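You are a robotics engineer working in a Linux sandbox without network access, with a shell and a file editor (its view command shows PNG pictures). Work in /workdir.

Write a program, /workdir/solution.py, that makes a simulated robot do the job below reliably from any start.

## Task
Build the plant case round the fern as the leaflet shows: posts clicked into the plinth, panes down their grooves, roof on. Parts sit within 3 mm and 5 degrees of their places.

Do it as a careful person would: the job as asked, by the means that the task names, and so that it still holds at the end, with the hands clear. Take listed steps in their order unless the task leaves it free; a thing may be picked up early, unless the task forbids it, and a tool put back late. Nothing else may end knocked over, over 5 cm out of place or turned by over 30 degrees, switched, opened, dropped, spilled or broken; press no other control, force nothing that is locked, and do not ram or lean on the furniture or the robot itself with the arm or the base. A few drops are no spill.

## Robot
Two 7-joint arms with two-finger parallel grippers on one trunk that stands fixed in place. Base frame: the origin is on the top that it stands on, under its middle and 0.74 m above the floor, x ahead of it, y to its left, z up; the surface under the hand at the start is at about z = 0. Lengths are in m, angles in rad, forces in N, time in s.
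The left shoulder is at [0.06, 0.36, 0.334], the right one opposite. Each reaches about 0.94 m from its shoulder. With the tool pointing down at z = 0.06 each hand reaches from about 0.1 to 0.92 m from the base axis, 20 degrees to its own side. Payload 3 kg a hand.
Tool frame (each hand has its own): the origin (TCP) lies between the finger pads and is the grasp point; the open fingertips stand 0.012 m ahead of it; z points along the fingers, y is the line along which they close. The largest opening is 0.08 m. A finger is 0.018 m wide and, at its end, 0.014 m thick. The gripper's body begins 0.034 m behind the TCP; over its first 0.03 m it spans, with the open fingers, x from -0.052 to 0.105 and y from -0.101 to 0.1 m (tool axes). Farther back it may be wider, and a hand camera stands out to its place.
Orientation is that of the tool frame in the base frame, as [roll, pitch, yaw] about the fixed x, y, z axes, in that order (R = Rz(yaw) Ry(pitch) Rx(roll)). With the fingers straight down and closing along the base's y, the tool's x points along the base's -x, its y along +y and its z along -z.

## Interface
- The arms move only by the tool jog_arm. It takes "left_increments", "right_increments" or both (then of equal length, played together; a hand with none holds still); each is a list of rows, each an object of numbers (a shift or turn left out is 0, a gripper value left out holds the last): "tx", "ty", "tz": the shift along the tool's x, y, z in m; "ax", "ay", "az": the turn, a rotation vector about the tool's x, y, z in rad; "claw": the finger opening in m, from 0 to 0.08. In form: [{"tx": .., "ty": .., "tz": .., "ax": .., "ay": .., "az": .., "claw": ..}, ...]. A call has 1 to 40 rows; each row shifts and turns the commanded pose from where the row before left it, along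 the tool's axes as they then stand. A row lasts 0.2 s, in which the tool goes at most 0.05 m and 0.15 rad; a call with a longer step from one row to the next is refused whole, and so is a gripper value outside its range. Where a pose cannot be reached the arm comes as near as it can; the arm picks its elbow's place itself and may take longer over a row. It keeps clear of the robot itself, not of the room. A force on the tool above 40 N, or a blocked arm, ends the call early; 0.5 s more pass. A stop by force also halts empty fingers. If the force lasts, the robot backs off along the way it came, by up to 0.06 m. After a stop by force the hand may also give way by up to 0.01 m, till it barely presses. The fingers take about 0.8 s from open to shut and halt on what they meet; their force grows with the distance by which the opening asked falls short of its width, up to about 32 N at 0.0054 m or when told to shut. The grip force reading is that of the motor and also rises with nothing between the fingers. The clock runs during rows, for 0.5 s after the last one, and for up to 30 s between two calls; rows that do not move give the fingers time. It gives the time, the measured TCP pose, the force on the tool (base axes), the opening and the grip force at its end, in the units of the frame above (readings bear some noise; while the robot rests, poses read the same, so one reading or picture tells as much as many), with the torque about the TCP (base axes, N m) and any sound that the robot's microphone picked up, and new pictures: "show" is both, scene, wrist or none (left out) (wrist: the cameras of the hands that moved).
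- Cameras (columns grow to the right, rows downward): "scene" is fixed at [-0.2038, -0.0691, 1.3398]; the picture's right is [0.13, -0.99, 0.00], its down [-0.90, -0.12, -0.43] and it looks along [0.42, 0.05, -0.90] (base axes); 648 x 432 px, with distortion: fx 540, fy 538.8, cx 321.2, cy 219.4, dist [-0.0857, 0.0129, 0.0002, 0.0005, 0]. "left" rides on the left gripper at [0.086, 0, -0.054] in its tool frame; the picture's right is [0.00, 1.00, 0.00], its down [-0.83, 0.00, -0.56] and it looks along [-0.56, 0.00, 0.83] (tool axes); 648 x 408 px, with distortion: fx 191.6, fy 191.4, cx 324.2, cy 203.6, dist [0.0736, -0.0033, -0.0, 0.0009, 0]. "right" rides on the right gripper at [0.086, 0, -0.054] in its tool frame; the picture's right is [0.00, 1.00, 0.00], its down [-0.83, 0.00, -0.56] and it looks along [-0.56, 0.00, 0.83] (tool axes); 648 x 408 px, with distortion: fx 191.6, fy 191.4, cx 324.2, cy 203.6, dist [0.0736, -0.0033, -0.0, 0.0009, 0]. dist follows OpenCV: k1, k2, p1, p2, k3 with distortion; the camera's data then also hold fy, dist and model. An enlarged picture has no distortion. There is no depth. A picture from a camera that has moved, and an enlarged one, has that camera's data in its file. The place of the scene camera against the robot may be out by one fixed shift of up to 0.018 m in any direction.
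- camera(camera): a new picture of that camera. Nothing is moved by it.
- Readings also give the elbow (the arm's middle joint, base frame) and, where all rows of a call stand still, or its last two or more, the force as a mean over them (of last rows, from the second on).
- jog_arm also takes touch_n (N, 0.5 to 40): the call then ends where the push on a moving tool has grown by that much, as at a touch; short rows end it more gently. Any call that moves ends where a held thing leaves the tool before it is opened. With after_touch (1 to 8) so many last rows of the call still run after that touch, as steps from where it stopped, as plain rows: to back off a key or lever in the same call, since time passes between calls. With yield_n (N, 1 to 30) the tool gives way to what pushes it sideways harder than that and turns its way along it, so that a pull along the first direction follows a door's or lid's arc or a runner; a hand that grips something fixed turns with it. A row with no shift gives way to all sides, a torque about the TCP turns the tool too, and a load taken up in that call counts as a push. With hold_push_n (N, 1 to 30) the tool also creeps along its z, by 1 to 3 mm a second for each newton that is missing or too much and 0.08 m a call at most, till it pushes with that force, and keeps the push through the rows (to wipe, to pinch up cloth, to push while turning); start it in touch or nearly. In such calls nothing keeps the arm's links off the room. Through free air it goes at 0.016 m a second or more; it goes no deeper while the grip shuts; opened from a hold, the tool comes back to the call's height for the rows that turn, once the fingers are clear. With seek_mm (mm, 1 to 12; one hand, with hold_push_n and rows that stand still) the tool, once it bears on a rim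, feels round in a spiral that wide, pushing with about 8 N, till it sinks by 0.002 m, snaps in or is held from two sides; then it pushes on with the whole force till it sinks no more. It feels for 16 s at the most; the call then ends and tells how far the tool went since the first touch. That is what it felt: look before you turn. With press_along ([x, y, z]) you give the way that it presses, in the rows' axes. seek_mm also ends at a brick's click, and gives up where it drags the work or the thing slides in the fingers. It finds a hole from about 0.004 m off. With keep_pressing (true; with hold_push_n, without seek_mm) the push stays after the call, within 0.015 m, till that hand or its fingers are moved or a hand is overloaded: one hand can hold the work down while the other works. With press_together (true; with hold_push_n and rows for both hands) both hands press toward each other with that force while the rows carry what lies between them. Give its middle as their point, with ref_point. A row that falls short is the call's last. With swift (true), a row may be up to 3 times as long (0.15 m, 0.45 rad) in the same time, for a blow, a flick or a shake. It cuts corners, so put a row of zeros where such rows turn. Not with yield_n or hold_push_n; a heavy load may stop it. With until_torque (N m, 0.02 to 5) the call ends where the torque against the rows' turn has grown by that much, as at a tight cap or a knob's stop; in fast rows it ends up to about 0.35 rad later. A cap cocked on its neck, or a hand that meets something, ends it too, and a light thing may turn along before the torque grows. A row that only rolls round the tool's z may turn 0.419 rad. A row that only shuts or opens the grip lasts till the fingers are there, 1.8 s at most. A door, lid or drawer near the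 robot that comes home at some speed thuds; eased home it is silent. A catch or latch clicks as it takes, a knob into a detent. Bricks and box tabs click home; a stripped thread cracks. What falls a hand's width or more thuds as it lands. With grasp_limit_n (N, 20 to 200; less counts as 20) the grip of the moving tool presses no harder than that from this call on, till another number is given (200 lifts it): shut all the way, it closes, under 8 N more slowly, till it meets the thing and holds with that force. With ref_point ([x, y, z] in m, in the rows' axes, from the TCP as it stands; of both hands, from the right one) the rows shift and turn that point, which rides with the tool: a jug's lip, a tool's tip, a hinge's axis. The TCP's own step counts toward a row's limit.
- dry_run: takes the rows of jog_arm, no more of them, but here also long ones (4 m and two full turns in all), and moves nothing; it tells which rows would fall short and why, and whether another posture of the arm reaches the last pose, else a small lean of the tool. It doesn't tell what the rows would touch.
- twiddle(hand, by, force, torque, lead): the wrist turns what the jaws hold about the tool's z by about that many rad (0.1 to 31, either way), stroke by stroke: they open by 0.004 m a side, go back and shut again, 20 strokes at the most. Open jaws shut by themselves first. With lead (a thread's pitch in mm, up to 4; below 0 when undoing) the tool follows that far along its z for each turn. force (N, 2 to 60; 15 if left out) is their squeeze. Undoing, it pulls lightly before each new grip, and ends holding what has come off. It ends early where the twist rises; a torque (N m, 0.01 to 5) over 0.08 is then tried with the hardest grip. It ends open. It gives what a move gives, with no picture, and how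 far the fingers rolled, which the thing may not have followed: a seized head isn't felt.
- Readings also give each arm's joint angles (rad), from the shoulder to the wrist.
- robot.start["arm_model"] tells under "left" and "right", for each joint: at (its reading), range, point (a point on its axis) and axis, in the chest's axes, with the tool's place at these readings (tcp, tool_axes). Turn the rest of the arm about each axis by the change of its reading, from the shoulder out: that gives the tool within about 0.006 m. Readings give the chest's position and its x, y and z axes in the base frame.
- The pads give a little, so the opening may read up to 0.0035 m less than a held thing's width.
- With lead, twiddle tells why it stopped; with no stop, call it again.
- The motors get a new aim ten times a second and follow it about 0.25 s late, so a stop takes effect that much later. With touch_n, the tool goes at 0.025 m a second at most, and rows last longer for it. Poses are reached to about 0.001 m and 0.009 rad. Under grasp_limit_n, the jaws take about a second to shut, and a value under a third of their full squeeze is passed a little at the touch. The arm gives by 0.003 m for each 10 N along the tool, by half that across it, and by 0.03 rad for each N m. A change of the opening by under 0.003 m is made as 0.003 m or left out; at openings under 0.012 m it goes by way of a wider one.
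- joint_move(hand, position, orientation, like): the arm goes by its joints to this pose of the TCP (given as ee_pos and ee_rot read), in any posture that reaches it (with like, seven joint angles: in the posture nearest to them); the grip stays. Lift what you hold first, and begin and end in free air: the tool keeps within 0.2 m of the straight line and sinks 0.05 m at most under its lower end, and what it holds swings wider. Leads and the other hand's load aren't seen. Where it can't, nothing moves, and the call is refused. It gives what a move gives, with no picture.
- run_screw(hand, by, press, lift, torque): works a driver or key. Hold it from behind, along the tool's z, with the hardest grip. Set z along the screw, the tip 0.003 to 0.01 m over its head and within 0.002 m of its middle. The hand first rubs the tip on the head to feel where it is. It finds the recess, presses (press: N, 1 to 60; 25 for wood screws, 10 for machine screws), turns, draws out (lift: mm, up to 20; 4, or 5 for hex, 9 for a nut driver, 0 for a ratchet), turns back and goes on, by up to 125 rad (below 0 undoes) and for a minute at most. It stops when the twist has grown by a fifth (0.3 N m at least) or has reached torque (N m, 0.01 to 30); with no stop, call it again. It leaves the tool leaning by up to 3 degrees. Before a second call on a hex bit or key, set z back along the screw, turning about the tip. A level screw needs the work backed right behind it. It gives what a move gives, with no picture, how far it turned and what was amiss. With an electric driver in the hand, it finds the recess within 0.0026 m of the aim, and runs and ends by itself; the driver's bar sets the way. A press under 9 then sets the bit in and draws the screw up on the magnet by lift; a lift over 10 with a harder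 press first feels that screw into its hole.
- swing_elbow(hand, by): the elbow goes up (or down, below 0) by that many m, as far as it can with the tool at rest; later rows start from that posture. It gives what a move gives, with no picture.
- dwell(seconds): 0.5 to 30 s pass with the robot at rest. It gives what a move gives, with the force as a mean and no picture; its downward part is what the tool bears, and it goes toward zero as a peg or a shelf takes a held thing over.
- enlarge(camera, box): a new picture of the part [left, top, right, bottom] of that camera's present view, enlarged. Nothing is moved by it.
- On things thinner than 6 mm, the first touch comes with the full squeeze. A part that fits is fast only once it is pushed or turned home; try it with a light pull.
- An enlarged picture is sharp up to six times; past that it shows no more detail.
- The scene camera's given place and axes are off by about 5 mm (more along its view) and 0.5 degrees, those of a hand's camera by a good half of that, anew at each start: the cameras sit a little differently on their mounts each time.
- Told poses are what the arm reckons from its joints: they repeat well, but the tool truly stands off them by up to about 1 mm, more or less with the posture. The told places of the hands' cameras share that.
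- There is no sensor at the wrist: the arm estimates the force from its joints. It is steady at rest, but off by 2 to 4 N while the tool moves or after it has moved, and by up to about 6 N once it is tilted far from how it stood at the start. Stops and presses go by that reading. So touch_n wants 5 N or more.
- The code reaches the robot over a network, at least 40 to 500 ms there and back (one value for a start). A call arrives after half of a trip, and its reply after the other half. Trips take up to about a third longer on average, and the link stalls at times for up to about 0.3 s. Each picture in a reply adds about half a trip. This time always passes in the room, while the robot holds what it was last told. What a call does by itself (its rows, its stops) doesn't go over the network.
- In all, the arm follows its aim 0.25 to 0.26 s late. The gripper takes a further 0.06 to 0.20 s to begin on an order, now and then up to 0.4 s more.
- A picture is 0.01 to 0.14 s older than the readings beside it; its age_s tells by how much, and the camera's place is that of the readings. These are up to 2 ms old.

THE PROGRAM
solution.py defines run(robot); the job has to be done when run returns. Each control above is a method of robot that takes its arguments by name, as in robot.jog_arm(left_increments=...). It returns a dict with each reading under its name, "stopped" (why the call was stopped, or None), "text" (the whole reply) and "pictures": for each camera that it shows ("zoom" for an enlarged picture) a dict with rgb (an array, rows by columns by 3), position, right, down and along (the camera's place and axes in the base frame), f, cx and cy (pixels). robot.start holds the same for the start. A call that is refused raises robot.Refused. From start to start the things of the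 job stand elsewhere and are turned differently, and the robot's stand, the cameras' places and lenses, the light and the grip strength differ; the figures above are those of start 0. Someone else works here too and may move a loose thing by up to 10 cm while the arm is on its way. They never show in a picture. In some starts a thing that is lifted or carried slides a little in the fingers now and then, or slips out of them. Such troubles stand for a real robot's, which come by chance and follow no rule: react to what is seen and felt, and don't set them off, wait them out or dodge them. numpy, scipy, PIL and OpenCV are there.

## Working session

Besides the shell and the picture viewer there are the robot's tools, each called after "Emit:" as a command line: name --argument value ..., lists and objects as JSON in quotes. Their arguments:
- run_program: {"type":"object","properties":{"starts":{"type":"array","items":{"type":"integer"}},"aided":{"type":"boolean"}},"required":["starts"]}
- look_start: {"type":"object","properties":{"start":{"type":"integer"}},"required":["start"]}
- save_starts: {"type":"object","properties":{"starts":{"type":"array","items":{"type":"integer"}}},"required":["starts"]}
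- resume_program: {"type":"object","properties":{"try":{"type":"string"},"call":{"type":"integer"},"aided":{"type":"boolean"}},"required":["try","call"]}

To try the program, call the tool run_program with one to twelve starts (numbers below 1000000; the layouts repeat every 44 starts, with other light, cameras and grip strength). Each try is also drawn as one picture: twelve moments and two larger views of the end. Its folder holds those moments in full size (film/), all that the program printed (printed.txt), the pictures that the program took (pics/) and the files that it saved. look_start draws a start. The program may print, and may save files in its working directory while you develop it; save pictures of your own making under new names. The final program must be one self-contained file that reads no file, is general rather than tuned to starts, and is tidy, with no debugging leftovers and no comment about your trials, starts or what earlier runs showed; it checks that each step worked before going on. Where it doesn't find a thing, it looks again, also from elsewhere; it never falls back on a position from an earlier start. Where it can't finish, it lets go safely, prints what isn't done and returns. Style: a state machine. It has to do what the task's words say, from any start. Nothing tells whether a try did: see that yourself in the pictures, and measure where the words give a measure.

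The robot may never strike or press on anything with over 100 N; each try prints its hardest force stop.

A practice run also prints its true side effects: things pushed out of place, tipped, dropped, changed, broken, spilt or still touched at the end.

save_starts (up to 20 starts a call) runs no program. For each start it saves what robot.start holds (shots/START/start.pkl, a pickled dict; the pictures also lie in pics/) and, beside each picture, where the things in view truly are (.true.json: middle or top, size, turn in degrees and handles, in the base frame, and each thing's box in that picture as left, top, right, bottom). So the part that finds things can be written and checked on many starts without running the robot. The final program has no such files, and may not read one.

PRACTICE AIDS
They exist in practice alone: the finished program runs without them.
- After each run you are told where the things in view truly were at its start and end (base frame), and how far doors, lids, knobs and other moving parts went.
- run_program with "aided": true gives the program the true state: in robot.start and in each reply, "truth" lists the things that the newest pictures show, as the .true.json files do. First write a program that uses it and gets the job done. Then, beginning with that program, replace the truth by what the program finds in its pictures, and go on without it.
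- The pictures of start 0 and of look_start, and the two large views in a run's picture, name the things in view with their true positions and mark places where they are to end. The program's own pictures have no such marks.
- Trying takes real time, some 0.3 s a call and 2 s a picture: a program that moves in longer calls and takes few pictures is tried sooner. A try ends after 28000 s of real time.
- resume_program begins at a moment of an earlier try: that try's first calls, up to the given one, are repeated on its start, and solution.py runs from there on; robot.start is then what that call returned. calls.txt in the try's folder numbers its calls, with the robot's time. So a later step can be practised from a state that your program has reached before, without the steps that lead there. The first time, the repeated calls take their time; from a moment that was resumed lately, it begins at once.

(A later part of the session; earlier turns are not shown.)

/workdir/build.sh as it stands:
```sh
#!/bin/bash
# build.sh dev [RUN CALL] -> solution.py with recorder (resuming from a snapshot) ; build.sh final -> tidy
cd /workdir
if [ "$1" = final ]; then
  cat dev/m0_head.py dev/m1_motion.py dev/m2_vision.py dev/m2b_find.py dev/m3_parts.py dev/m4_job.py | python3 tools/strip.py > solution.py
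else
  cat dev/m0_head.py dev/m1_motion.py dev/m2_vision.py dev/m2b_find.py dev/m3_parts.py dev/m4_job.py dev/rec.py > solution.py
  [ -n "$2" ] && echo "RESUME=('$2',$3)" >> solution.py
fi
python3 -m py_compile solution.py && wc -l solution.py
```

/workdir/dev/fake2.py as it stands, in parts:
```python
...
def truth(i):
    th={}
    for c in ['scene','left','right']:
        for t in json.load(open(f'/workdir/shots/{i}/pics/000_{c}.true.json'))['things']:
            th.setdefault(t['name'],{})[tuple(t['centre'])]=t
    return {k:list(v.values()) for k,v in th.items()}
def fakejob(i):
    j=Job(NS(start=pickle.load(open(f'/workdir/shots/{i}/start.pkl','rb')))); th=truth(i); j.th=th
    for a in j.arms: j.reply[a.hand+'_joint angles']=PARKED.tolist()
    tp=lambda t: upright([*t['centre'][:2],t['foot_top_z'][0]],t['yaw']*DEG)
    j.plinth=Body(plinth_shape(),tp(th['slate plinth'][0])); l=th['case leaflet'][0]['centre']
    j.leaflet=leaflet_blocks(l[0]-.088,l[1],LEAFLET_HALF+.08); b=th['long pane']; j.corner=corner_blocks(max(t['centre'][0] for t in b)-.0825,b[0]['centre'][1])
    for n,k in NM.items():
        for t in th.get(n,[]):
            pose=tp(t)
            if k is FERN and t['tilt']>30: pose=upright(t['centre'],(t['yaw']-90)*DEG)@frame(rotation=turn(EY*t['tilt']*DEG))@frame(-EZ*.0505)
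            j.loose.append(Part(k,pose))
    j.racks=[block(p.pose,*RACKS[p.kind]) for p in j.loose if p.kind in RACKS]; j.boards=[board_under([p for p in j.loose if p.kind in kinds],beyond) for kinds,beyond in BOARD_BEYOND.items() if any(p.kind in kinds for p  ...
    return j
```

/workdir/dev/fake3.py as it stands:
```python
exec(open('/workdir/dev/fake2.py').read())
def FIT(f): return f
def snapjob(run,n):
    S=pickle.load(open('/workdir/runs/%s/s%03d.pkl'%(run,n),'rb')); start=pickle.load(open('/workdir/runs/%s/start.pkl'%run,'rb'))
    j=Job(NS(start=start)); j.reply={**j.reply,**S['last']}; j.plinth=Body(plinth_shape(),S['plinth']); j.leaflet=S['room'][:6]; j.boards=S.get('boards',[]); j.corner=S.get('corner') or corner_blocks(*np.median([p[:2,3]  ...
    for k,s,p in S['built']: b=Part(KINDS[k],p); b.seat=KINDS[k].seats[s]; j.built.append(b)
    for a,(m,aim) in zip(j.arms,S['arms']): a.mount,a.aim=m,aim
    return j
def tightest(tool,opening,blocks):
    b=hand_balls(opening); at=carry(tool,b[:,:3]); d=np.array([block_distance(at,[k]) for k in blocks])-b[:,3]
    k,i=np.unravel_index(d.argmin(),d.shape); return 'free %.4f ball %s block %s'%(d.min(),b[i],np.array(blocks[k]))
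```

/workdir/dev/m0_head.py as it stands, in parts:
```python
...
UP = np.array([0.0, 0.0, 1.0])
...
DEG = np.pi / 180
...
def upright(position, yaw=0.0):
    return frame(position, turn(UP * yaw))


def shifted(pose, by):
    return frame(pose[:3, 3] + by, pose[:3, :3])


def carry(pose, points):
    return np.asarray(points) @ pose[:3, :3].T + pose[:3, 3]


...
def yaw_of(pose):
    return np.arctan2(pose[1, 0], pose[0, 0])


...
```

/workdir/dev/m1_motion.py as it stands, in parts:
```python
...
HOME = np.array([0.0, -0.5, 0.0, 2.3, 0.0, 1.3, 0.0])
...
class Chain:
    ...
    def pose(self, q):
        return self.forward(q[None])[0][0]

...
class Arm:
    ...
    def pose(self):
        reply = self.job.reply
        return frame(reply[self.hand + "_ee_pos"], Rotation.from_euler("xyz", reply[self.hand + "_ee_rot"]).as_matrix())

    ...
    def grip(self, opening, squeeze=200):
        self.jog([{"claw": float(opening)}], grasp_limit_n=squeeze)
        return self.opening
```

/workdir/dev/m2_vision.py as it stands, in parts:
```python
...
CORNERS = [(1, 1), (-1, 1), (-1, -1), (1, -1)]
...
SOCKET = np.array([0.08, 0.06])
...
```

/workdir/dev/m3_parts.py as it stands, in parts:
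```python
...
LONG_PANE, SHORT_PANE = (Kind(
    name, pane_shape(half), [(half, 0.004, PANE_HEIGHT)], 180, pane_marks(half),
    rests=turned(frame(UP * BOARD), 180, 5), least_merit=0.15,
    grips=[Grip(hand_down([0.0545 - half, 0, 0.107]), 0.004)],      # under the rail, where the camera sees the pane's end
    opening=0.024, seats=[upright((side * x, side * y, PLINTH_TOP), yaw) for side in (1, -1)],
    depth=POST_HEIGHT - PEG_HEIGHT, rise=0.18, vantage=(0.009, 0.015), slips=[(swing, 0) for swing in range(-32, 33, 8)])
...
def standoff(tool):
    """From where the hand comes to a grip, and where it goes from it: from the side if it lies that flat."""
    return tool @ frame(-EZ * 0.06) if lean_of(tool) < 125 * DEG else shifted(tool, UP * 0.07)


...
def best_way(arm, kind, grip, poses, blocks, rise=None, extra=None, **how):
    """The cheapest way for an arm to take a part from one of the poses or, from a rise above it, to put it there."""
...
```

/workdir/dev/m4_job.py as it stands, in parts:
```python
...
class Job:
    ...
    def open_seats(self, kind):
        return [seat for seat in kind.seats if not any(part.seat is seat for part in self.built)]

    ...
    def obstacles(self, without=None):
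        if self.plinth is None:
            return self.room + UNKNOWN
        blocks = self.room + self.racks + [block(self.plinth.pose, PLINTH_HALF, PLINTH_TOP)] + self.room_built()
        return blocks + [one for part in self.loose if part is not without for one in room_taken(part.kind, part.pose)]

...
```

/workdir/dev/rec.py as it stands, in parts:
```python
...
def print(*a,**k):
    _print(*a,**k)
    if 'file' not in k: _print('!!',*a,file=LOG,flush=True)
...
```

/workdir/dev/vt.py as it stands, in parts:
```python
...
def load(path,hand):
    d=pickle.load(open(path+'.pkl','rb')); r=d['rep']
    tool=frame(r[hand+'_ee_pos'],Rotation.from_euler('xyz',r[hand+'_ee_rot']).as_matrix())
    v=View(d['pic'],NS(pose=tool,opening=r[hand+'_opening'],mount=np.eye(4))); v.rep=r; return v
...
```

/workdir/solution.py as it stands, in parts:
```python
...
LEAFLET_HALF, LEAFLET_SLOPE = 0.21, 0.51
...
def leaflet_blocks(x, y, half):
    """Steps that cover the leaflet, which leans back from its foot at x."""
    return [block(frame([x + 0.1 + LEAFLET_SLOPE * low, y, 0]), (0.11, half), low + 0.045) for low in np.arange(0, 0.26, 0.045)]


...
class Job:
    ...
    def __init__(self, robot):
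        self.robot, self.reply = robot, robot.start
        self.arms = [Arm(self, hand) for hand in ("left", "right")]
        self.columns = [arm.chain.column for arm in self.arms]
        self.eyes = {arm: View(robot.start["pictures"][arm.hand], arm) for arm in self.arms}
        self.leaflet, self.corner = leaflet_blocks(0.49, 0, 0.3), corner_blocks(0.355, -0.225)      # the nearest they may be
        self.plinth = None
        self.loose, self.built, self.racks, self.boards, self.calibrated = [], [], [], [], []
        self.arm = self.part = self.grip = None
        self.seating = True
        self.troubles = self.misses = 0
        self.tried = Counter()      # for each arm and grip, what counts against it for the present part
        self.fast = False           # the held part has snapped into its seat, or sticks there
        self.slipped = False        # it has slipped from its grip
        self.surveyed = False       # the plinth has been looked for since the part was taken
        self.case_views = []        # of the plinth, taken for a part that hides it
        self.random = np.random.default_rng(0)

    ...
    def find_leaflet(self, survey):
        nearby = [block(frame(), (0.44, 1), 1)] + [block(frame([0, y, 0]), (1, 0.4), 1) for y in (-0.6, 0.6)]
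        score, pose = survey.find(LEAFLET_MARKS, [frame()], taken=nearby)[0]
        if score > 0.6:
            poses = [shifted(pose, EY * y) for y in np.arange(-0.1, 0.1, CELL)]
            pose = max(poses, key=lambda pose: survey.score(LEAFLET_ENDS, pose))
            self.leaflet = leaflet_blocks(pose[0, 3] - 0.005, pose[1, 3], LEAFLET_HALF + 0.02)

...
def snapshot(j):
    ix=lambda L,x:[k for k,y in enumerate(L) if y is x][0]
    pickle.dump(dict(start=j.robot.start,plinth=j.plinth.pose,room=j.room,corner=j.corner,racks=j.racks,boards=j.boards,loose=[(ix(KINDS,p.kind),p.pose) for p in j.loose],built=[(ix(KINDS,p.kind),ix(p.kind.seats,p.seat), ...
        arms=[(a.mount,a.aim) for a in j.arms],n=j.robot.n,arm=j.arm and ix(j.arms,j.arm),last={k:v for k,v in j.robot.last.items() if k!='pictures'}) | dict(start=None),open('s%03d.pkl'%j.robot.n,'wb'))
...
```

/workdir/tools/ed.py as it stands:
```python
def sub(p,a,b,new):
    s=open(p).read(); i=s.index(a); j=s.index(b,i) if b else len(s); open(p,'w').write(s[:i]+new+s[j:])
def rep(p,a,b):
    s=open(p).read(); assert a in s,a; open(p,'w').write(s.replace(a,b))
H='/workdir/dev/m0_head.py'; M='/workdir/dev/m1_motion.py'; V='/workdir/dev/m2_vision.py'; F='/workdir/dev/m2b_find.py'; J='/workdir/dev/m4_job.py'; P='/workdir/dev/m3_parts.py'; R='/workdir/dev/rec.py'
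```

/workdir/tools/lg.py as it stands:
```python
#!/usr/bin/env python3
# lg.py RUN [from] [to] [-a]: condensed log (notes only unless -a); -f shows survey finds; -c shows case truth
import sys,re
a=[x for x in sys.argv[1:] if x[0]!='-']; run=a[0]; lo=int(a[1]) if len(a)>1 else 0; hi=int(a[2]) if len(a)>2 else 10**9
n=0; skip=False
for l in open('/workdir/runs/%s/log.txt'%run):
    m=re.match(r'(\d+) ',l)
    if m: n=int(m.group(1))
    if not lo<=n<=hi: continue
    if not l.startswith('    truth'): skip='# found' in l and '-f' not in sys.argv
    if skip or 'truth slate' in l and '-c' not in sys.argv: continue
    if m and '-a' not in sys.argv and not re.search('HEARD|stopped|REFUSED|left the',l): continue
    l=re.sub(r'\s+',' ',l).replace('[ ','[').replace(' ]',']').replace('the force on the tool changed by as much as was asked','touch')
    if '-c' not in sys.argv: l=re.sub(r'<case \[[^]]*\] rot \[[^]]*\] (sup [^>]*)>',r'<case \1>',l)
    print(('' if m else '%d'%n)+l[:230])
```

Emit:
resume_program --try "032_start39" --call 298 --aided true

```text
start 39: the program ran to its end; ended at 514 s after 36 calls; force stops 0; side effects: none; picture: runs/033_start39/film.png
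truly, at the start (base frame, m): slate plinth middle [0.264, -0.016, 0.015], turned 103.0 degrees; potted button fern middle [0.067, -0.17, 0.051], turned -45.0 degrees; long pane middle [0.439, -0.325, 0.075], turned -90.0 degrees; short pane middle [0.274, -0.325, 0.075], turned -90.0 degrees; short pane middle [0.329, -0.325, 0.075], turned -90.0 degrees; long pane middle [0.384, -0.325, 0.075], turned -90.0 degrees; hipped roof middle [0.326, 0.255, 0.047], turned 97.0 degrees; corner post middle [0.2, 0.383, 0.087], turned -87.0 degrees; corner post middle [0.204, 0.313, 0.087], turned -87.0 degrees; corner post middle [0.208, 0.244, 0.087], turned -87.0 degrees; corner post middle [0.212, 0.174, 0.087], turned -87.0 degrees; potted snake plant middle [0.602, 0.535, 0.289], turned 90.0 degrees; case leaflet middle [0.59, -0.02, 0.133], turned -90.0 degrees; right case parts board middle [0.32, -0.325, 0.019], turned -90.0 degrees; left case parts board middle [0.311, 0.285, 0.014], turned -87.0 degrees
truly, at the end (base frame, m): slate plinth middle [0.264, -0.016, 0.015], turned 103.0 degrees; potted button fern middle [0.264, -0.016, 0.073], turned 28.0 degrees; long pane middle [0.323, -0.002, 0.088], turned -77.0 degrees; short pane middle [0.282, -0.093, 0.088], turned 13.0 degrees; short pane middle [0.328, -0.325, 0.075], turned -90.0 degrees; long pane middle [0.14, -0.033, 0.017], turned -56.0 degrees; hipped roof middle [0.326, 0.255, 0.047], turned 97.0 degrees; corner post middle [0.224, -0.108, 0.082], turned -167.0 degrees; corner post middle [0.187, 0.048, 0.082], turned 13.0 degrees; corner post middle [0.341, -0.08, 0.083], turned 13.0 degrees; corner post middle [0.304, 0.076, 0.082], turned -77.0 degrees; right case parts board middle [0.32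, -0.325, 0.019], turned -90.0 degrees; case leaflet middle [0.59, -0.02, 0.133], turned -90.0 degrees; left case parts board middle [0.311, 0.285, 0.014], turned -87.0 degrees
enough
t 513.4 calls 334 cpu 7 MB 160
```

```bash
cd /workdir && python3 tools/lg.py 033_start39 299 340 -a | cut -c1-200; cat > /tmp/a.py <<'E'
import pickle,glob
for p in sorted(glob.glob('/workdir/runs/033_start39/v*.pkl')):
    d=pickle.load(open(p,'rb'))
    print(p[-7:-4],[(t['centre'],t['yaw'],t['tilt']) for t in d['rep']['truth'] if 'long pane' in t['name']])
E
python3 /tmp/a.py
```

```text
299 approach jog left t 465.7 [0.2007, -0.0111, 0.3333] [-3.14, 0.004, 1.798] F [-0.1, -2.7, -1.4] o 0.024 {'e': '-0.2 -0.9 133.8'} 
300 approach joi left t 467.3 [0.311, -0.1101, 0.4288] [3.058, 0.159, 1.932] F [-0.2, 0.4, -0.3] o 0.024 {'e': '-0.4 -0.9 0.5'} 
301 approach joi left t 469.5 [0.2723, -0.3258, 0.1859] [3.126, -0.005, 1.576] F [-0.5, -2.2, 0.6] o 0.024 {'e': '0.1 -0.6 -0.1'} 
302 sight jog left t 472.2 [0.3216, -0.3249, 0.2068] [3.126, -0.004, 1.576] F [-0.7, -2.3, 0.3] o 0.024 {'touch_n': 12, 'e': '-0.3 -0.1 0.1'} 
303 sight enlarge {'camera': 'left', 'box': [107, 82, 407, 271]} 
304 sight jog left t 473.4 [0.2718, -0.3252, 0.186] [3.122, -0.003, 1.578] F [2.3, 0.5, 0.6] o 0.024 {'e': '-0.4 -0.0 0.0'} 
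305 sight enlarge {'camera': 'left', 'box': [156, 84, 483, 290]} 
305 # sight <short pane [274.8 -324.2 10.2] rot [1.46 0.02 -90.11] sup 0.62/0> 
305 truth short pane [0.273, -0.325, 0.075] yaw -90.0 tilt 1 mine-true [0.2 0.8 0.7] yaw -90.1 tilt 1.5 
306 sight jog left t 474.6 [0.2719, -0.3253, 0.1871] [3.117, 0.002, 1.567] F [2.3, 0.3, -0.1] o 0.024 {'touch_n': 10, 'e': '-0.2 -1.1 -0.1'} 
307 take jog left t 478.0 [0.2722, -0.3249, 0.1178] [3.117, 0.0, 1.567] F [0.7, -0.8, -0.2] o 0.024 {'touch_n': 8, 'e': '0.1 -0.7 0.6'} 
308 take jog left t 479.1 [0.2723, -0.3248, 0.1178] [3.117, 0.002, 1.567] F [0.8, -0.6, 0.1] o 0.0041 {'e': '0.2 -0.6 0.6'} 
309 take jog left t 480.5 [0.2719, -0.3244, 0.1676] [3.117, 0.0, 1.567] F [-0.6, -0.6, -2.1] o 0.0041 {'e': '-0.2 -0.2 0.4'} 
310 carry_over joi left t 483.0 [0.2899, -0.25, 0.5259] [-2.674, 0.038, 2.546] F [-0.7, -2.3, -1.3] o 0.0041 {'e': '-0.7 -0.8 -0.3'} 
311 carry_over joi left t 485.7 [0.1298, -0.2176, 0.6317] [-2.672, -0.3, 3.13] F [0.1, -3.1, -1.3] o 0.0041 {'e': '0.6 0.1 -0.4'} 
312 carry_over joi left t 487.6 [0.2822, -0.0942, 0.3096] [-3.142, -0.002, -2.917] F [0.7, -0.8, 0.8] o 0.0041 {'e': '0.3 -0.1 -0.3'} 
313 carry_over enlarge {'camera': 'left', 'box': [100, 61, 648, 406]} 
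313 # both <case sup 0.43/51> <short pane held [3.4 0.1 108.] rot [-179.97 -1.32 179.95] sup 0.49/17> 
313 truth short pane [0.282, -0.094, 0.267] yaw 13.0 tilt 0 mine-true [-1.7 -0.5 0.1] yaw 12.9 tilt 1.4 
314 line_up jog left t 489.7 [0.2927, -0.0916, 0.3091] [-3.14, 0.021, -2.915] F [-1.5, -1.1, -0.3] o 0.0041 {'touch_n': 12, 'e': '0.8 0.2 0.4'} 
315 line_up jog left t 492.2 [0.2929, -0.0912, 0.2807] [-3.14, 0.021, -2.915] F [-0.1, -2.1, -0.4] o 0.0041 {'touch_n': 10, 'e': '0.7 0.6 -0.0'} 
316 line_up camera {'camera': 'left'} 
317 line_up enlarge {'camera': 'left', 'box': [261, 62, 383, 139]} 
317 # both <case sup 0.53/107> <short pane held [0.2 -0. 108.3] rot [179.87 -0.02 -179.88] sup 0.56/27> 
317 truth short pane [0.294, -0.091, 0.238] yaw 13.0 tilt 1 mine-true [-0.4 0. -0.1] yaw 12.9 tilt 1.2 
318 line_up jog left t 494.3 [0.2928, -0.0919, 0.2815] [3.141, 0.0, -2.91] F [0.2, -2.4, -0.8] o 0.0041 {'touch_n': 12, 'e': '1.2 0.3 0.2'} 
319 line_up jog left t 495.1 [0.2927, -0.092, 0.2816] [3.141, 0.002, -2.91] F [0.1, -2.4, -1.0] o 0.0041 {'touch_n': 10, 'e': '0.9 0.2 0.3'} 
320 line_up camera {'camera': 'left'} 
321 line_up enlarge {'camera': 'left', 'box': [263, 68, 382, 143]} 
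321 # both <case sup 0.56/103> <short pane held [0.8 0.2 108.] rot [179.91 -0.31 -179.95] sup 0.60/27> 
321 truth short pane [0.292, -0.092, 0.238] yaw 13.0 tilt 0 mine-true [0.3 0.2 1.1] yaw 13.2 tilt 0.2 
322 enter jog left t 497.3 [0.2846, -0.0939, 0.2822] [3.141, 0.002, -2.91] F [0.7, -1.9, -1.2] o 0.0041 {'touch_n': 12, 'e': '1.3 0.2 0.6'} 
323 enter jog left t 498.7 [0.2843, -0.0936, 0.2697] [3.141, 0.002, -2.91] F [-0.7, -3.1, 1.6] o 0.0041 {'touch_n': 10, 'e': '1.0 0.5 -0.0'} 
324 enter jog left t 499.5 [0.2837, -0.0946, 0.2694] [3.141, 0.002, -2.91] F [-0.5, -2.9, 1.7] o 0.0041 {'e': '1.5 0.0 -0.3'} 
325 enter jog left t 500.2 [0.2827, -0.0941, 0.2702] [3.141, 0.002, -2.91] F [-0.6, -2.7, 0.6] o 0.0041 {'e': '0.9 0.0 0.5'} 
326 enter jog left t 501.0 [0.2828, -0.0941, 0.2702] [3.141, 0.002, -2.91] F [-0.6, -2.6, 0.6] o 0.0041 {'e': '0.4 0.0 0.5'} 
326 # hover <short pane held [0.8 0.2 108.] rot [179.91 -0.31 -179.95] sup 0.60/27> [-0.4692 0.0091 0.4968] 
326 truth short pane [0.283, -0.094, 0.227] yaw 13.0 tilt 0 mine-true [-0.6 0.1 0.7] yaw 13.2 tilt 0.2 
327 enter jog left t 503.2 [0.283, -0.0936, 0.2551] [3.141, 0.0, -2.91] F [-0.5, -2.8, 0.0] o 0.0041 {'touch_n': 6, 'e': '0.6 0.5 -0.1'} 
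327 # entered 0.0106 
328 enter enlarge {'camera': 'left', 'box': [86, 107, 555, 402]} 
328 # in mouth <short pane held [0.9 -0.3 107.7] rot [179.82 -0.27 -179.97] sup 0.60/27> 
328 truth short pane [0.283, -0.094, 0.212] yaw 13.0 tilt 0 mine-true [-0.5 0.2 0.9] yaw 13.2 tilt 0.3 
329 lower jog left t 509.2 [0.2836, -0.0938, 0.1354] [-3.14, 0.0, -2.91] F [0.5, -1.5, 0.5] o 0.0041 {'touch_n': 12, 'e': '1.2 0.3 -0.2'} 
330 lower jog left t 510.8 [0.2831, -0.0939, 0.1309] [3.141, 0.0, -2.91] F [-0.4, -1.3, 0.8] o 0.0041 {'touch_n': 7, 'e': '0.7 0.2 4.3'} stopped in row 5 (left hand): touch 
330 # lowered 0.0004 
331 release jog left t 512.0 [0.2831, -0.0938, 0.1308] [3.141, 0.0, -2.91] F [0.4, -1.1, 0.3] o 0.024 {'e': '0.7 0.3 -0.1'} 
332 release jog left t 513.4 [0.283, -0.0938, 0.2008] [-3.14, 0.0, -2.91] F [1.0, -0.9, -2.0] o 0.024 {'e': '0.6 0.3 -0.1'} 
333 check enlarge {'camera': 'left', 'box': [257, 53, 648, 299]} 
334 check enlarge {'camera': 'left', 'box': [175, 95, 469, 280]} 
334 # check <case sup 0.49/146> <short pane [282.1 -93.5 23.5] rot [-0.02 0.07 13.27] sup 0.48/28> [-0.4 0.6 0.6] rot [0.11 0.04 0.1] 
334 truth short pane [0.282, -0.093, 0.088] yaw 13.0 tilt 0 mine-true [0.2 -0.5 1.] yaw 13.3 tilt 0.1 
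334!! enough 
334!! t 513.4 calls 334 cpu 7 MB 160 
303 [([0.323, -0.002, 0.088], -77.0, 0), ([0.14, -0.033, 0.017], -56.0, 80)]
305 [([0.323, -0.002, 0.088], -77.0, 0), ([0.14, -0.033, 0.017], -56.0, 80)]
313 [([0.323, -0.002, 0.088], -77.0, 0), ([0.14, -0.033, 0.017], -56.0, 80)]
316 [([0.323, -0.002, 0.088], -77.0, 0), ([0.14, -0.033, 0.017], -56.0, 80)]
317 [([0.323, -0.002, 0.088], -77.0, 0), ([0.14, -0.033, 0.017], -56.0, 80)]
320 [([0.323, -0.002, 0.088], -77.0, 0), ([0.14, -0.033, 0.017], -56.0, 80)]
321 [([0.323, -0.002, 0.088], -77.0, 0), ([0.14, -0.033, 0.017], -56.0, 80)]
328 [([0.323, -0.002, 0.088], -77.0, 0), ([0.14, -0.033, 0.017], -56.0, 80)]
333 [([0.323, -0.002, 0.088], -77.0, 0), ([0.14, -0.033, 0.017], -56.0, 80)]
334 [([0.323, -0.002, 0.088], -77.0, 0), ([0.14, -0.033, 0.017], -56.0, 80)]
```

View /workdir/runs/033_start39/film.png

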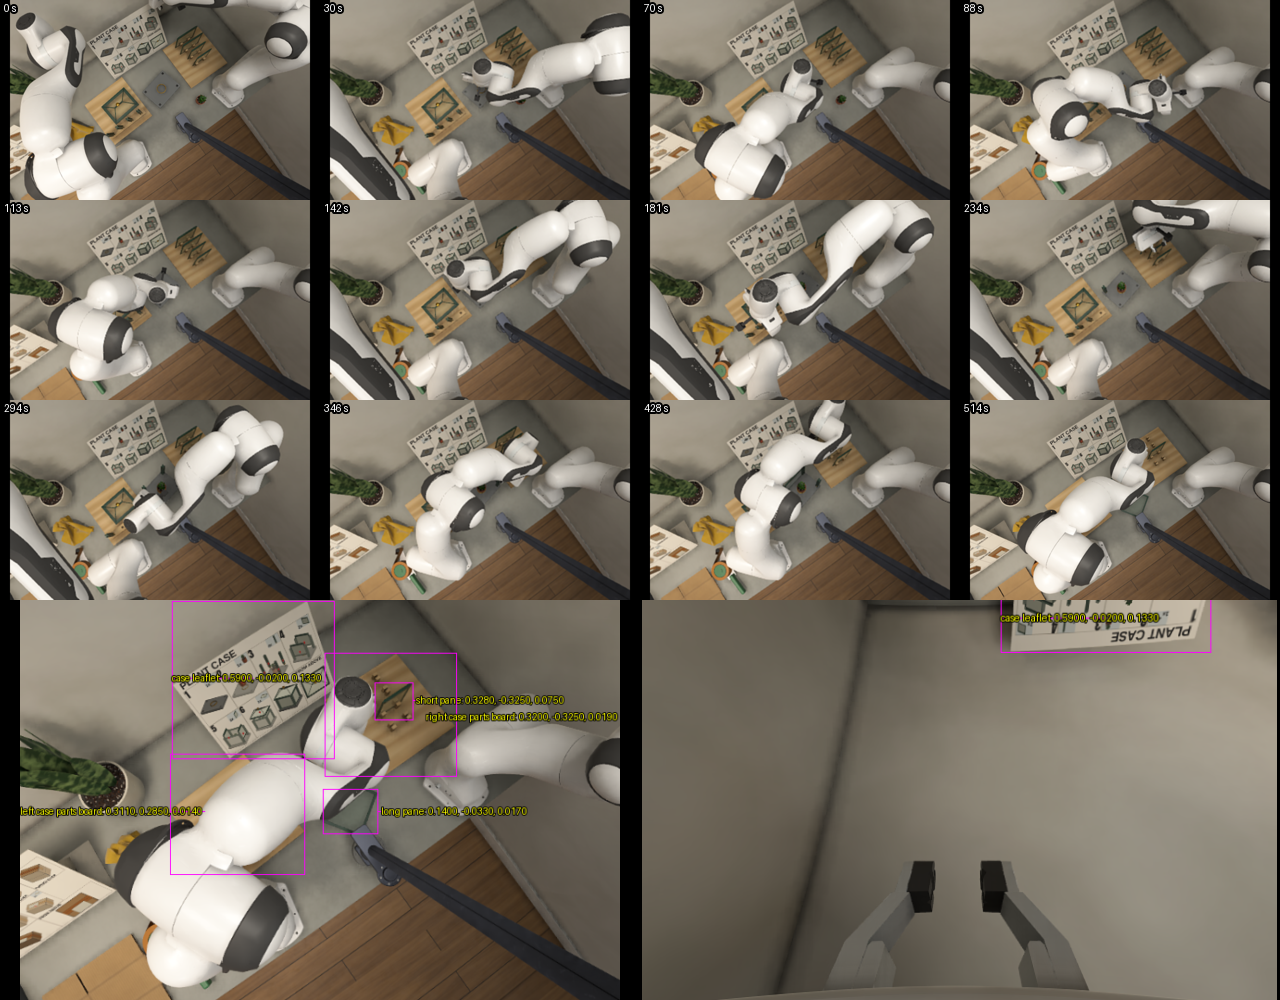

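```bash
cd /workdir
cat > /tmp/a.py <<'E'
exec(open('/workdir/dev/fake3.py').read())
j=snapjob('032_start29',273); kind=SHORT_PANE; grip=kind.grips[0]
parts=[p for p in j.loose if p.kind is kind]; print([p.pose[:3,3] for p in parts],j.plinth.pose[:3,3],yaw_of(j.plinth.pose)/DEG, np.array(j.corner)[:2,:2])
targets=[j.plinth.pose@s for s in j.open_seats(kind)]
for arm in j.arms:
  for how in (dict(tries=16), dict(tries=64, room=-0.001),dict(tries=200, room=-0.001),dict(tries=200, room=-0.006)):
    print(arm.hand,how,best_way(arm,kind,grip.pose,targets,j.obstacles(parts[0]),kind.rise,near=HOME,**how).cost,[best_way(arm,kind,grip.open_pose,[p.pose],j.obstacles(p),**how).cost for p in parts])
for yaw in (0,np.pi): print(tightest(parts[0].pose@upright((0,0,0),yaw)@grip.pose,kind.opening,j.obstacles(parts[0])+j.columns))
E
python3 /tmp/a.py; grep -n "plan short\|no arm\|sight <short" runs/032_start29/log.txt
```

```text
[array([ 0.378, -0.224,  0.009])] [0.418 0.094 0.   ] 177.8436417251553 [[ 1.215  0.   ]
 [ 0.    -1.024]]
left {'tries': 16} inf [np.float64(0.5962669788080105)]
left {'tries': 64, 'room': -0.001} inf [np.float64(0.5944926655899573)]
left {'tries': 200, 'room': -0.001} inf [np.float64(0.5945424872179387)]
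left {'tries': 200, 'room': -0.006} 3.623927255862098 [np.float64(0.5944832596329196)]
right {'tries': 16} inf [np.float64(0.7751415344197561)]
right {'tries': 64, 'room': -0.001} inf [np.float64(0.6701399353407765)]
right {'tries': 200, 'room': -0.001} inf [np.float64(0.666780346681963)]
right {'tries': 200, 'room': -0.006} 3.695846187197072 [np.float64(0.6668682120071201)]
free 0.0659 ball [0.    0.018 0.003 0.01 ] block [ 0.378 -0.224  1.563  0.042  0.015  0.     0.     0.037]
free 0.0659 ball [ 0.    -0.018  0.003  0.01 ] block [ 0.378 -0.224  1.563  0.042  0.015  0.     0.     0.037]
437:  # plan short pane left 3.0041 [  0.   0. 107.] rot [180.   0. 180.]
447:  # sight <short pane [ 325.  -224.2    9.9] rot [  1.56  -0.1  -90.36] sup 0.57/0>
493:!! approach: no arm can take the short pane
529:  # plan short pane left 3.9970 [  0.   0. 107.] rot [180.   0. 180.]
539:  # sight <short pane [ 380.4 -224.2    9.9] rot [  1.57  -0.12 -90.34] sup 0.59/0>
```

```bash
cd /workdir && cat >> /tmp/a.py <<'E'
print(targets[0][:3,3]); print(np.array(j.leaflet))
for yaw in (0,np.pi):
    tool=targets[0]@upright((0,0,0),yaw)@grip.pose
    for t in (shifted(tool,UP*kind.rise),tool,standoff(tool)): print(yaw,tightest(t,kind.opening,j.obstacles(parts[0])+j.columns))
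E
python3 /tmp/a.py | tail -14; python3 - <<'E'
exec(open('/workdir/dev/fake2.py').read())
out=[]
for i in range(44):
    th=truth(i); p=th['slate plinth'][0]; l=th['case leaflet'][0]['centre']
    P=upright(p['centre'],p['yaw']*DEG); xs=carry(P,[(*SOCKET*c,0) for c in CORNERS])[:,0].max()
    out.append((round(l[0]-.088-xs,3),i))
print(sorted(out))
E
```

```text
free 0.0659 ball [ 0.    -0.018  0.003  0.01 ] block [ 0.378 -0.224  1.563  0.042  0.015  0.     0.     0.037]
[0.498 0.091 0.022]
[[0.642 0.08  0.    0.11  0.23  0.    0.    0.045]
 [0.665 0.08  0.    0.11  0.23  0.    0.    0.09 ]
 [0.688 0.08  0.    0.11  0.23  0.    0.    0.135]
 [0.711 0.08  0.    0.11  0.23  0.    0.    0.18 ]
 [0.734 0.08  0.    0.11  0.23  0.    0.    0.225]
 [0.757 0.08  0.    0.11  0.23  0.    0.    0.27 ]]
0 free 0.0889 ball [ 0.012  0.094 -0.042  0.009] block [0.757 0.08  0.    0.11  0.23  0.    0.    0.27 ]
0 free -0.0012 ball [ 0.     0.08  -0.056  0.025] block [0.711 0.08  0.    0.11  0.23  0.    0.    0.18 ]
0 free 0.0266 ball [ 0.012  0.094 -0.042  0.009] block [0.734 0.08  0.    0.11  0.23  0.    0.    0.225]
3.141592653589793 free 0.0889 ball [-0.012 -0.094 -0.042  0.009] block [0.757 0.08  0.    0.11  0.23  0.    0.    0.27 ]
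3.141592653589793 free -0.0012 ball [ 0.    -0.08  -0.056  0.025] block [0.711 0.08  0.    0.11  0.23  0.    0.    0.18 ]
3.141592653589793 free 0.0266 ball [-0.012 -0.094 -0.042  0.009] block [0.734 0.08  0.    0.11  0.23  0.    0.    0.225]
[(np.float64(0.052), 29), (np.float64(0.055), 19), (np.float64(0.056), 22), (np.float64(0.065), 37), (np.float64(0.067), 1), (np.float64(0.067), 9), (np.float64(0.069), 7), (np.float64(0.07), 24), (np.float64(0.072), 11), (np.float64(0.072), 31), (np.float64(0.072), 34), (np.float64(0.075), 41), (np.float64(0.077), 21), (np.float64(0.079), 6), (np.float64(0.082), 8), (np.float64(0.085), 28), (np.float64(0.087), 36), (np.float64(0.097), 30), (np.float64(0.111), 10), (np.float64(0.116), 13), (np.float64(0.118), 25), (np.float64(0.12), 2), (np.float64(0.123), 40), (np.float64(0.126), 4), (np.float64(0.127), 0), (np.float64(0.13), 14), (np.float64(0.132), 17), (np.float64(0.136), 5), (np.float64(0.139), 26), (np.float64(0.142), 43), (np.float64(0.143), 38), (np.float64(0.147), 33), (np.float64(0.149), 12), (np.float64(0.15), 15), (np.float64(0.154), 3), (np.float64(0.155), 16), (np.float64(0.155), 18), (np.float64(0.155), 20), (np.float64(0.157), 42), (np.float64(0.16), 27), (np.float64(0.16), 32), (np.float64(0.162), 39), (np.float64(0.164), 35), (np.float64(0.168), 23)]
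```

```bash
cd /workdir && cat > /tmp/a.py <<'E'
exec(open('/workdir/dev/fake3.py').read())
import glob
for run in sorted(glob.glob('/workdir/runs/032_*')):
    n=int(run.split('start')[1]); S=pickle.load(open(sorted(glob.glob(run+'/s[0-9]*.pkl'))[0],'rb')); t=truth(n)['case leaflet'][0]
    print(n,'foot %.4f'%(S['room'][0][0]-.1+.005-t['centre'][0]),'y %.3f'%(S['room'][0][1]-t['centre'][1]),t['size'],t['foot_top_z'],t['yaw'],t['tilt'])
E
python3 /tmp/a.py; grep -n LEAFLET dev/m2b_find.py
```

```text
12 foot -0.0920 y 0.003 [0.42, 0.193, 0.265] [0.0, 0.265] -90.0 0
17 foot -0.0870 y 0.000 [0.42, 0.193, 0.265] [0.0, 0.265] -91.0 0
26 foot -0.0900 y -0.003 [0.42, 0.193, 0.265] [0.0, 0.265] -90.0 0
29 foot -0.0930 y 0.000 [0.42, 0.193, 0.265] [0.0, 0.265] -90.0 0
30 foot -0.0880 y 0.003 [0.42, 0.193, 0.265] [0.0, 0.265] -90.0 0
34 foot -0.0890 y 0.004 [0.42, 0.193, 0.265] [0.0, 0.265] -90.0 0
35 foot -0.0870 y 0.000 [0.42, 0.193, 0.265] [0.0, 0.265] -90.0 0
36 foot -0.0930 y -0.001 [0.42, 0.193, 0.265] [0.0, 0.265] -90.0 0
38 foot -0.0880 y 0.000 [0.42, 0.193, 0.265] [0.0, 0.265] -90.0 0
39 foot -0.0910 y -0.002 [0.42, 0.193, 0.265] [0.0, 0.265] -90.0 0
40 foot -0.0900 y 0.005 [0.42, 0.193, 0.265] [0.0, 0.265] -90.0 0
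5 foot -0.0900 y 0.001 [0.42, 0.193, 0.265] [0.0, 0.265] -90.0 0
130:LEAFLET_HALF, LEAFLET_SLOPE = 0.21, 0.51
131:LEAFLET_MARKS = np.vstack([
134:LEAFLET_ENDS = np.vstack([
135:    spots(PAPER, inside, [(0.004 + LEAFLET_SLOPE * z, side * (LEAFLET_HALF - inside * off), z)
```

```bash
cd /workdir && cat > /tmp/e.py <<'E'
exec(open('/workdir/tools/ed.py').read())
rep(J,"(0.11, half), low + 0.045) for low in np.arange(0, 0.26, 0.045)]","(0.11, half), low + 0.03) for low in np.arange(0, 0.26, 0.03)]")
rep(J,"leaflet_blocks(pose[0, 3] - 0.005, pose[1, 3]","leaflet_blocks(pose[0, 3], pose[1, 3]")
rep(J,"leaflet_blocks(0.49, 0, 0.3)","leaflet_blocks(0.49, 0, 0.3)")
rep(R,"j.leaflet=S['room'][:6]","j.leaflet=S.get('leaflet') or leaflet_blocks(S['room'][0][0]-.095,S['room'][0][1],S['room'][0][4])")
rep(R,"room=j.room,","room=j.room,leaflet=j.leaflet,")
rep('/workdir/dev/fake3.py',"j.leaflet=S['room'][:6]","j.leaflet=S.get('leaflet') or leaflet_blocks(S['room'][0][0]-.095,S['room'][0][1],S['room'][0][4])")
rep('/workdir/dev/fake2.py',"leaflet_blocks(l[0]-.088,l[1],LEAFLET_HALF+.08)","leaflet_blocks(l[0]-.093,l[1],LEAFLET_HALF+.02)")
E
python3 /tmp/e.py; python3 dev/t_all.py 29 19 22; ./build.sh dev; echo "OFFSET=[-0.04,-0.025,0.02,0.035]" >> solution.py
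```

```text
29 fL0:4 pL2:2 pR2:2 pL2:3 pL2:2 lL0:4 lL0:3 sL0:3 sL0:1 rL0:1 9s
19 fL0:3 pL1:1 pR1:1 pR1:1 pR2:2 lR0:4 lR0:4 sL0:3 sL0:2 rL0:1 9s
22 fR0:4 pR1:1 pR1:2 pL2:3 pL2:1 lR0:4 lR0:3 sL0:3 sL0:1 rL0:1 10s
2040 solution.py
```

Emit:
run_program --starts '[19,22,31,32]' --aided true

```text
start 19: the program ran to its end; ended at 601 s after 311 calls; force stops 0; side effects: none; picture: runs/034_start19/film.png
truly, at the start (base frame, m): slate plinth middle [0.407, -0.105, 0.015], turned -160.0 degrees; potted button fern middle [0.251, -0.149, 0.027], turned -179.0 degrees; long pane middle [0.489, -0.375, 0.075], turned -90.0 degrees; short pane middle [0.324, -0.375, 0.075], turned -90.0 degrees; short pane middle [0.379, -0.375, 0.075], turned -90.0 degrees; long pane middle [0.434, -0.375, 0.075], turned -90.0 degrees; hipped roof middle [0.408, 0.19, 0.047], turned 105.0 degrees; corner post middle [0.228, 0.333, 0.087], turned -83.0 degrees; corner post middle [0.236, 0.264, 0.087], turned -83.0 degrees; corner post middle [0.245, 0.194, 0.087], turned -83.0 degrees; corner post middle [0.254, 0.125, 0.087], turned -83.0 degrees; case leaflet middle [0.646, -0.063, 0.133], turned -90.0 degrees; right case parts board middle [0.37, -0.375, 0.019], turned -90.0 degrees; potted snake plant middle [0.652, 0.485, 0.289], turned 90.0 degrees; left case parts board middle [0.345, 0.242, 0.014], turned -83.0 degrees
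truly, at the end (base frame, m): slate plinth middle [0.407, -0.105, 0.015], turned -159.0 degrees; potted button fern middle [0.407, -0.105, 0.073], turned 54.0 degrees; long pane middle [0.488, -0.375, 0.074], turned -90.0 degrees; short pane middle [0.324, -0.375, 0.075], turned -90.0 degrees; short pane middle [0.379, -0.375, 0.075], turned -90.0 degrees; long pane middle [0.28, 0.066, 0.02], turned 3.0 degrees; hipped roof middle [0.408, 0.19, 0.047], turned 105.0 degrees; corner post middle [0.353, -0.189, 0.082], turned -160.0 degrees; corner post middle [0.311, -0.077, 0.082], turned 111.0 degrees; corner post middle [0.461, -0.021, 0.082], turned -69.0 degrees; corner post middle [0.503, -0.133, 0.082], turned 21.0 degrees
test offset -0.04
the long pane has shifted in the fingers
take: the fingers did not close on the long pane
test offset 0.02
the long pane has shifted in the fingers
regrip: the long pane does not stand on its edge
the long pane has shifted in the fingers
regrip: the long pane does not stand on its edge
the long pane has shifted in the fingers
regrip: the long pane does not stand on its edge
the long pane has shifted in the fingers
regrip: the long pane does not stand on its edge
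the long pane has shifted in the fingers
regrip: the long pane does not stand on its edge
not done: long pane, long pane, short pane, short pane, roof
t 601.1 calls 311 cpu 68 MB 500

start 22: the program ran to its end; ended at 1413 s after 682 calls; force stops 0; side effects: none; picture: runs/034_start22/film.png
truly, at the start (base frame, m): slate plinth middle [0.413, 0.018, 0.015], turned 71.0 degrees; potted button fern middle [0.073, -0.192, 0.051], turned -162.0 degrees; long pane middle [0.488, -0.275, 0.075], turned -90.0 degrees; short pane middle [0.323, -0.275, 0.075], turned -90.0 degrees; short pane middle [0.378, -0.275, 0.075], turned -90.0 degrees; long pane middle [0.433, -0.275, 0.075], turned -90.0 degrees; hipped roof middle [0.44, 0.383, 0.047], turned 62.0 degrees; corner post middle [0.262, 0.435, 0.087], turned -91.0 degrees; corner post middle [0.261, 0.365, 0.087], turned -91.0 degrees; corner post middle [0.26, 0.295, 0.087], turned -91.0 degrees; corner post middle [0.258, 0.225, 0.087], turned -91.0 degrees; case leaflet middle [0.64, 0.03, 0.133], turned -90.0 degrees; left case parts board middle [0.365, 0.328, 0.014], turned -91.0 degrees; potted snake plant middle [0.653, 0.585, 0.289], turned 90.0 degrees; yellow cloth middle [0.448, 0.648, 0.025], its own corners [[0.516, 0.712, 0.001], [0.461, 0.628, 0.001], [0.366, 0.516, 0.001], [0.409, 0.741, 0.004]], 25% lying open; right case parts board middle [0.37, -0.275, 0.019], turned -90.0 degrees
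truly, at the end (base frame, m): slate plinth middle [0.414, 0.018, 0.015], turned 71.0 degrees; potted button fern middle [0.413, 0.021, 0.077], turned -111.0 degrees; long pane middle [0.471, -0.002, 0.088], turned -109.0 degrees; short pane middle [0.323, -0.275, 0.075], turned -90.0 degrees; short pane middle [0.378, -0.275, 0.075], turned -90.0 degrees; long pane middle [0.528, -0.403, 0.011], turned 114.0 degrees; hipped roof middle [0.44, 0.383, 0.047], turned 62.0 degrees; corner post middle [0.331, -0.038, 0.082], turned 72.0 degrees; corner post middle [0.445, -0.077, 0.082], turned 161.0 degrees; corner post middle [0.383, 0.113, 0.082], turned 161.0 degrees; corner post middle [0.496, 0.075, 0.082], turned 161.0 degrees; right case parts board middle [0.369, -0.275, 0.019], turned -90.0 degrees
take: the post did not come up
test offset 0.02
the long pane has shifted in the fingers
the long pane has shifted in the fingers
regrip: the long pane does not stand on its edge
the long pane has shifted in the fingers
regrip: the long pane does not stand on its edge
the long pane has shifted in the fingers
regrip: the long pane does not stand on its edge
the long pane has shifted in the fingers
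take: the fingers did not close on the long pane
test offset -0.04
the long pane has shifted in the fingers
approach: no long pane is to be seen
approach: no long pane is to be seen
approach: no long pane is to be seen
approach: no long pane is to be seen
approach: no long pane is to be seen
approach: no long pane is to be seen
approach: no long pane is to be seen
approach: no long pane is to be seen
approach: no long pane is to be seen
approach: no long pane is to be seen
approach: no long pane is to be seen
approach: no long pane is to be seen
not done: long pane, short pane, short pane, roof
t 1412.7 calls 682 cpu 172 MB 500

start 31: the program ran to its end; ended at 806 s after 481 calls; force stops 0; side effects: none; picture: runs/034_start31/film.png
truly, at the start (base frame, m): slate plinth middle [0.38, 0.026, 0.015], turned -147.0 degrees; potted button fern middle [0.24, -0.242, 0.06], turned -25.0 degrees; long pane middle [0.489, -0.275, 0.075], turned -90.0 degrees; short pane middle [0.324, -0.275, 0.075], turned -90.0 degrees; short pane middle [0.379, -0.275, 0.075], turned -90.0 degrees; long pane middle [0.434, -0.275, 0.075], turned -90.0 degrees; hipped roof middle [0.43, 0.378, 0.047], turned 97.0 degrees; corner post middle [0.233, 0.432, 0.087], turned -87.0 degrees; corner post middle [0.237, 0.362, 0.087], turned -87.0 degrees; corner post middle [0.241, 0.292, 0.087], turned -87.0 degrees; corner post middle [0.246, 0.222, 0.087], turned -87.0 degrees; case leaflet middle [0.64, 0.03, 0.133], turned -90.0 degrees; potted snake plant middle [0.652, 0.585, 0.289], turned 90.0 degrees; left case parts board middle [0.344, 0.333, 0.014], turned -87.0 degrees; yellow cloth middle [0.447, 0.648, 0.025], its own corners [[0.515, 0.713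, 0.001], [0.461, 0.628, 0.001], [0.366, 0.516, 0.001], [0.409, 0.741, 0.004]], 25% lying open; right case parts board middle [0.37, -0.275, 0.019], turned -90.0 degrees
truly, at the end (base frame, m): slate plinth middle [0.379, 0.027, 0.015], turned -147.0 degrees; potted button fern middle [0.378, 0.026, 0.073], turned -66.0 degrees; long pane middle [0.412, -0.023, 0.088], turned -147.0 degrees; short pane middle [0.445, 0.071, 0.088], turned -57.0 degrees; short pane middle [0.313, -0.018, 0.088], turned -57.0 degrees; long pane middle [0.346, 0.077, 0.088], turned 33.0 degrees; hipped roof middle [0.378, 0.027, 0.188], turned 33.0 degrees; corner post middle [0.345, -0.067, 0.082], turned -147.0 degrees; corner post middle [0.28, 0.033, 0.082], turned 33.0 degrees; corner post middle [0.479, 0.02, 0.082], turned -147.0 degrees; corner post middle [0.413, 0.121, 0.082], turned -146.0 degrees
take: the post did not come up
test offset 0.02
the long pane has shifted in the fingers
test offset 0.035
the long pane has shifted in the fingers
test offset 0.035
the short pane has shifted in the fingers
test offset -0.04
the short pane has shifted in the fingers
the case is built
t 805.6 calls 481 cpu 93 MB 452

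start 32: the program ran to its end; ended at 737 s after 480 calls; force stops 0; side effects: none; picture: runs/034_start32/film.png
truly, at the start (base frame, m): slate plinth middle [0.3, 0.015, 0.015], turned -55.0 degrees; potted button fern middle [0.148, -0.224, 0.051], turned 60.0 degrees; long pane middle [0.488, -0.275, 0.075], turned -90.0 degrees; short pane middle [0.323, -0.275, 0.075], turned -90.0 degrees; short pane middle [0.378, -0.275, 0.075], turned -90.0 degrees; long pane middle [0.433, -0.275, 0.075], turned -90.0 degrees; hipped roof middle [0.427, 0.357, 0.047], turned -89.0 degrees; corner post middle [0.238, 0.437, 0.087], turned -88.0 degrees; corner post middle [0.241, 0.367, 0.087], turned -88.0 degrees; corner post middle [0.243, 0.297, 0.087], turned -88.0 degrees; corner post middle [0.245, 0.227, 0.087], turned -88.0 degrees; case leaflet middle [0.643, 0.055, 0.133], turned -91.0 degrees; left case parts board middle [0.347, 0.336, 0.014], turned -88.0 degrees; potted snake plant middle [0.653, 0.585, 0.289], turned 90.0 degrees; yellow cloth middle [0.448, 0.648, 0.025], its own corners [[0.516, 0.712, 0.001], [0.461, 0.628, 0.001], [0.366, 0.516, 0.001], [0.409, 0.741, 0.004]], 25% lying open; right case parts board middle [0.37, -0.275, 0.019], turned -90.0 degrees
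truly, at the end (base frame, m): slate plinth middle [0.3, 0.014, 0.015], turned -56.0 degrees; potted button fern middle [0.301, 0.013, 0.073], turned 49.0 degrees; long pane middle [0.444, -0.514, 0.003], turned 179.0 degrees; short pane middle [0.323, -0.275, 0.075], turned -90.0 degrees; short pane middle [0.378, -0.275, 0.075], turned -90.0 degrees; long pane middle [0.35, 0.047, 0.088], turned -56.0 degrees; hipped roof middle [0.427, 0.357, 0.047], turned -89.0 degrees; corner post middle [0.296, -0.086, 0.082], turned 124.0 degrees; corner post middle [0.206, 0.047, 0.082], turned 124.0 degrees; corner post middle [0.395, -0.018, 0.082], turned 124.0 degrees; corner post middle [0.305, 0.114, 0.082], turned -146.0 degrees; right case parts board middle [0.37, -0.275, 0.019], turned -90.0 degrees
test offset -0.04
the long pane has shifted in the fingers
take: the fingers did not close on the long pane
test offset 0.02
the long pane has shifted in the fingers
approach: no long pane is to be seen
approach: no long pane is to be seen
approach: no long pane is to be seen
approach: no long pane is to be seen
approach: no long pane is to be seen
approach: no long pane is to be seen
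approach: no long pane is to be seen
approach: no long pane is to be seen
approach: no long pane is to be seen
approach: no long pane is to be seen
approach: no long pane is to be seen
approach: no long pane is to be seen
not done: long pane, short pane, short pane, roof
t 737.3 calls 479 cpu 122 MB 452
```

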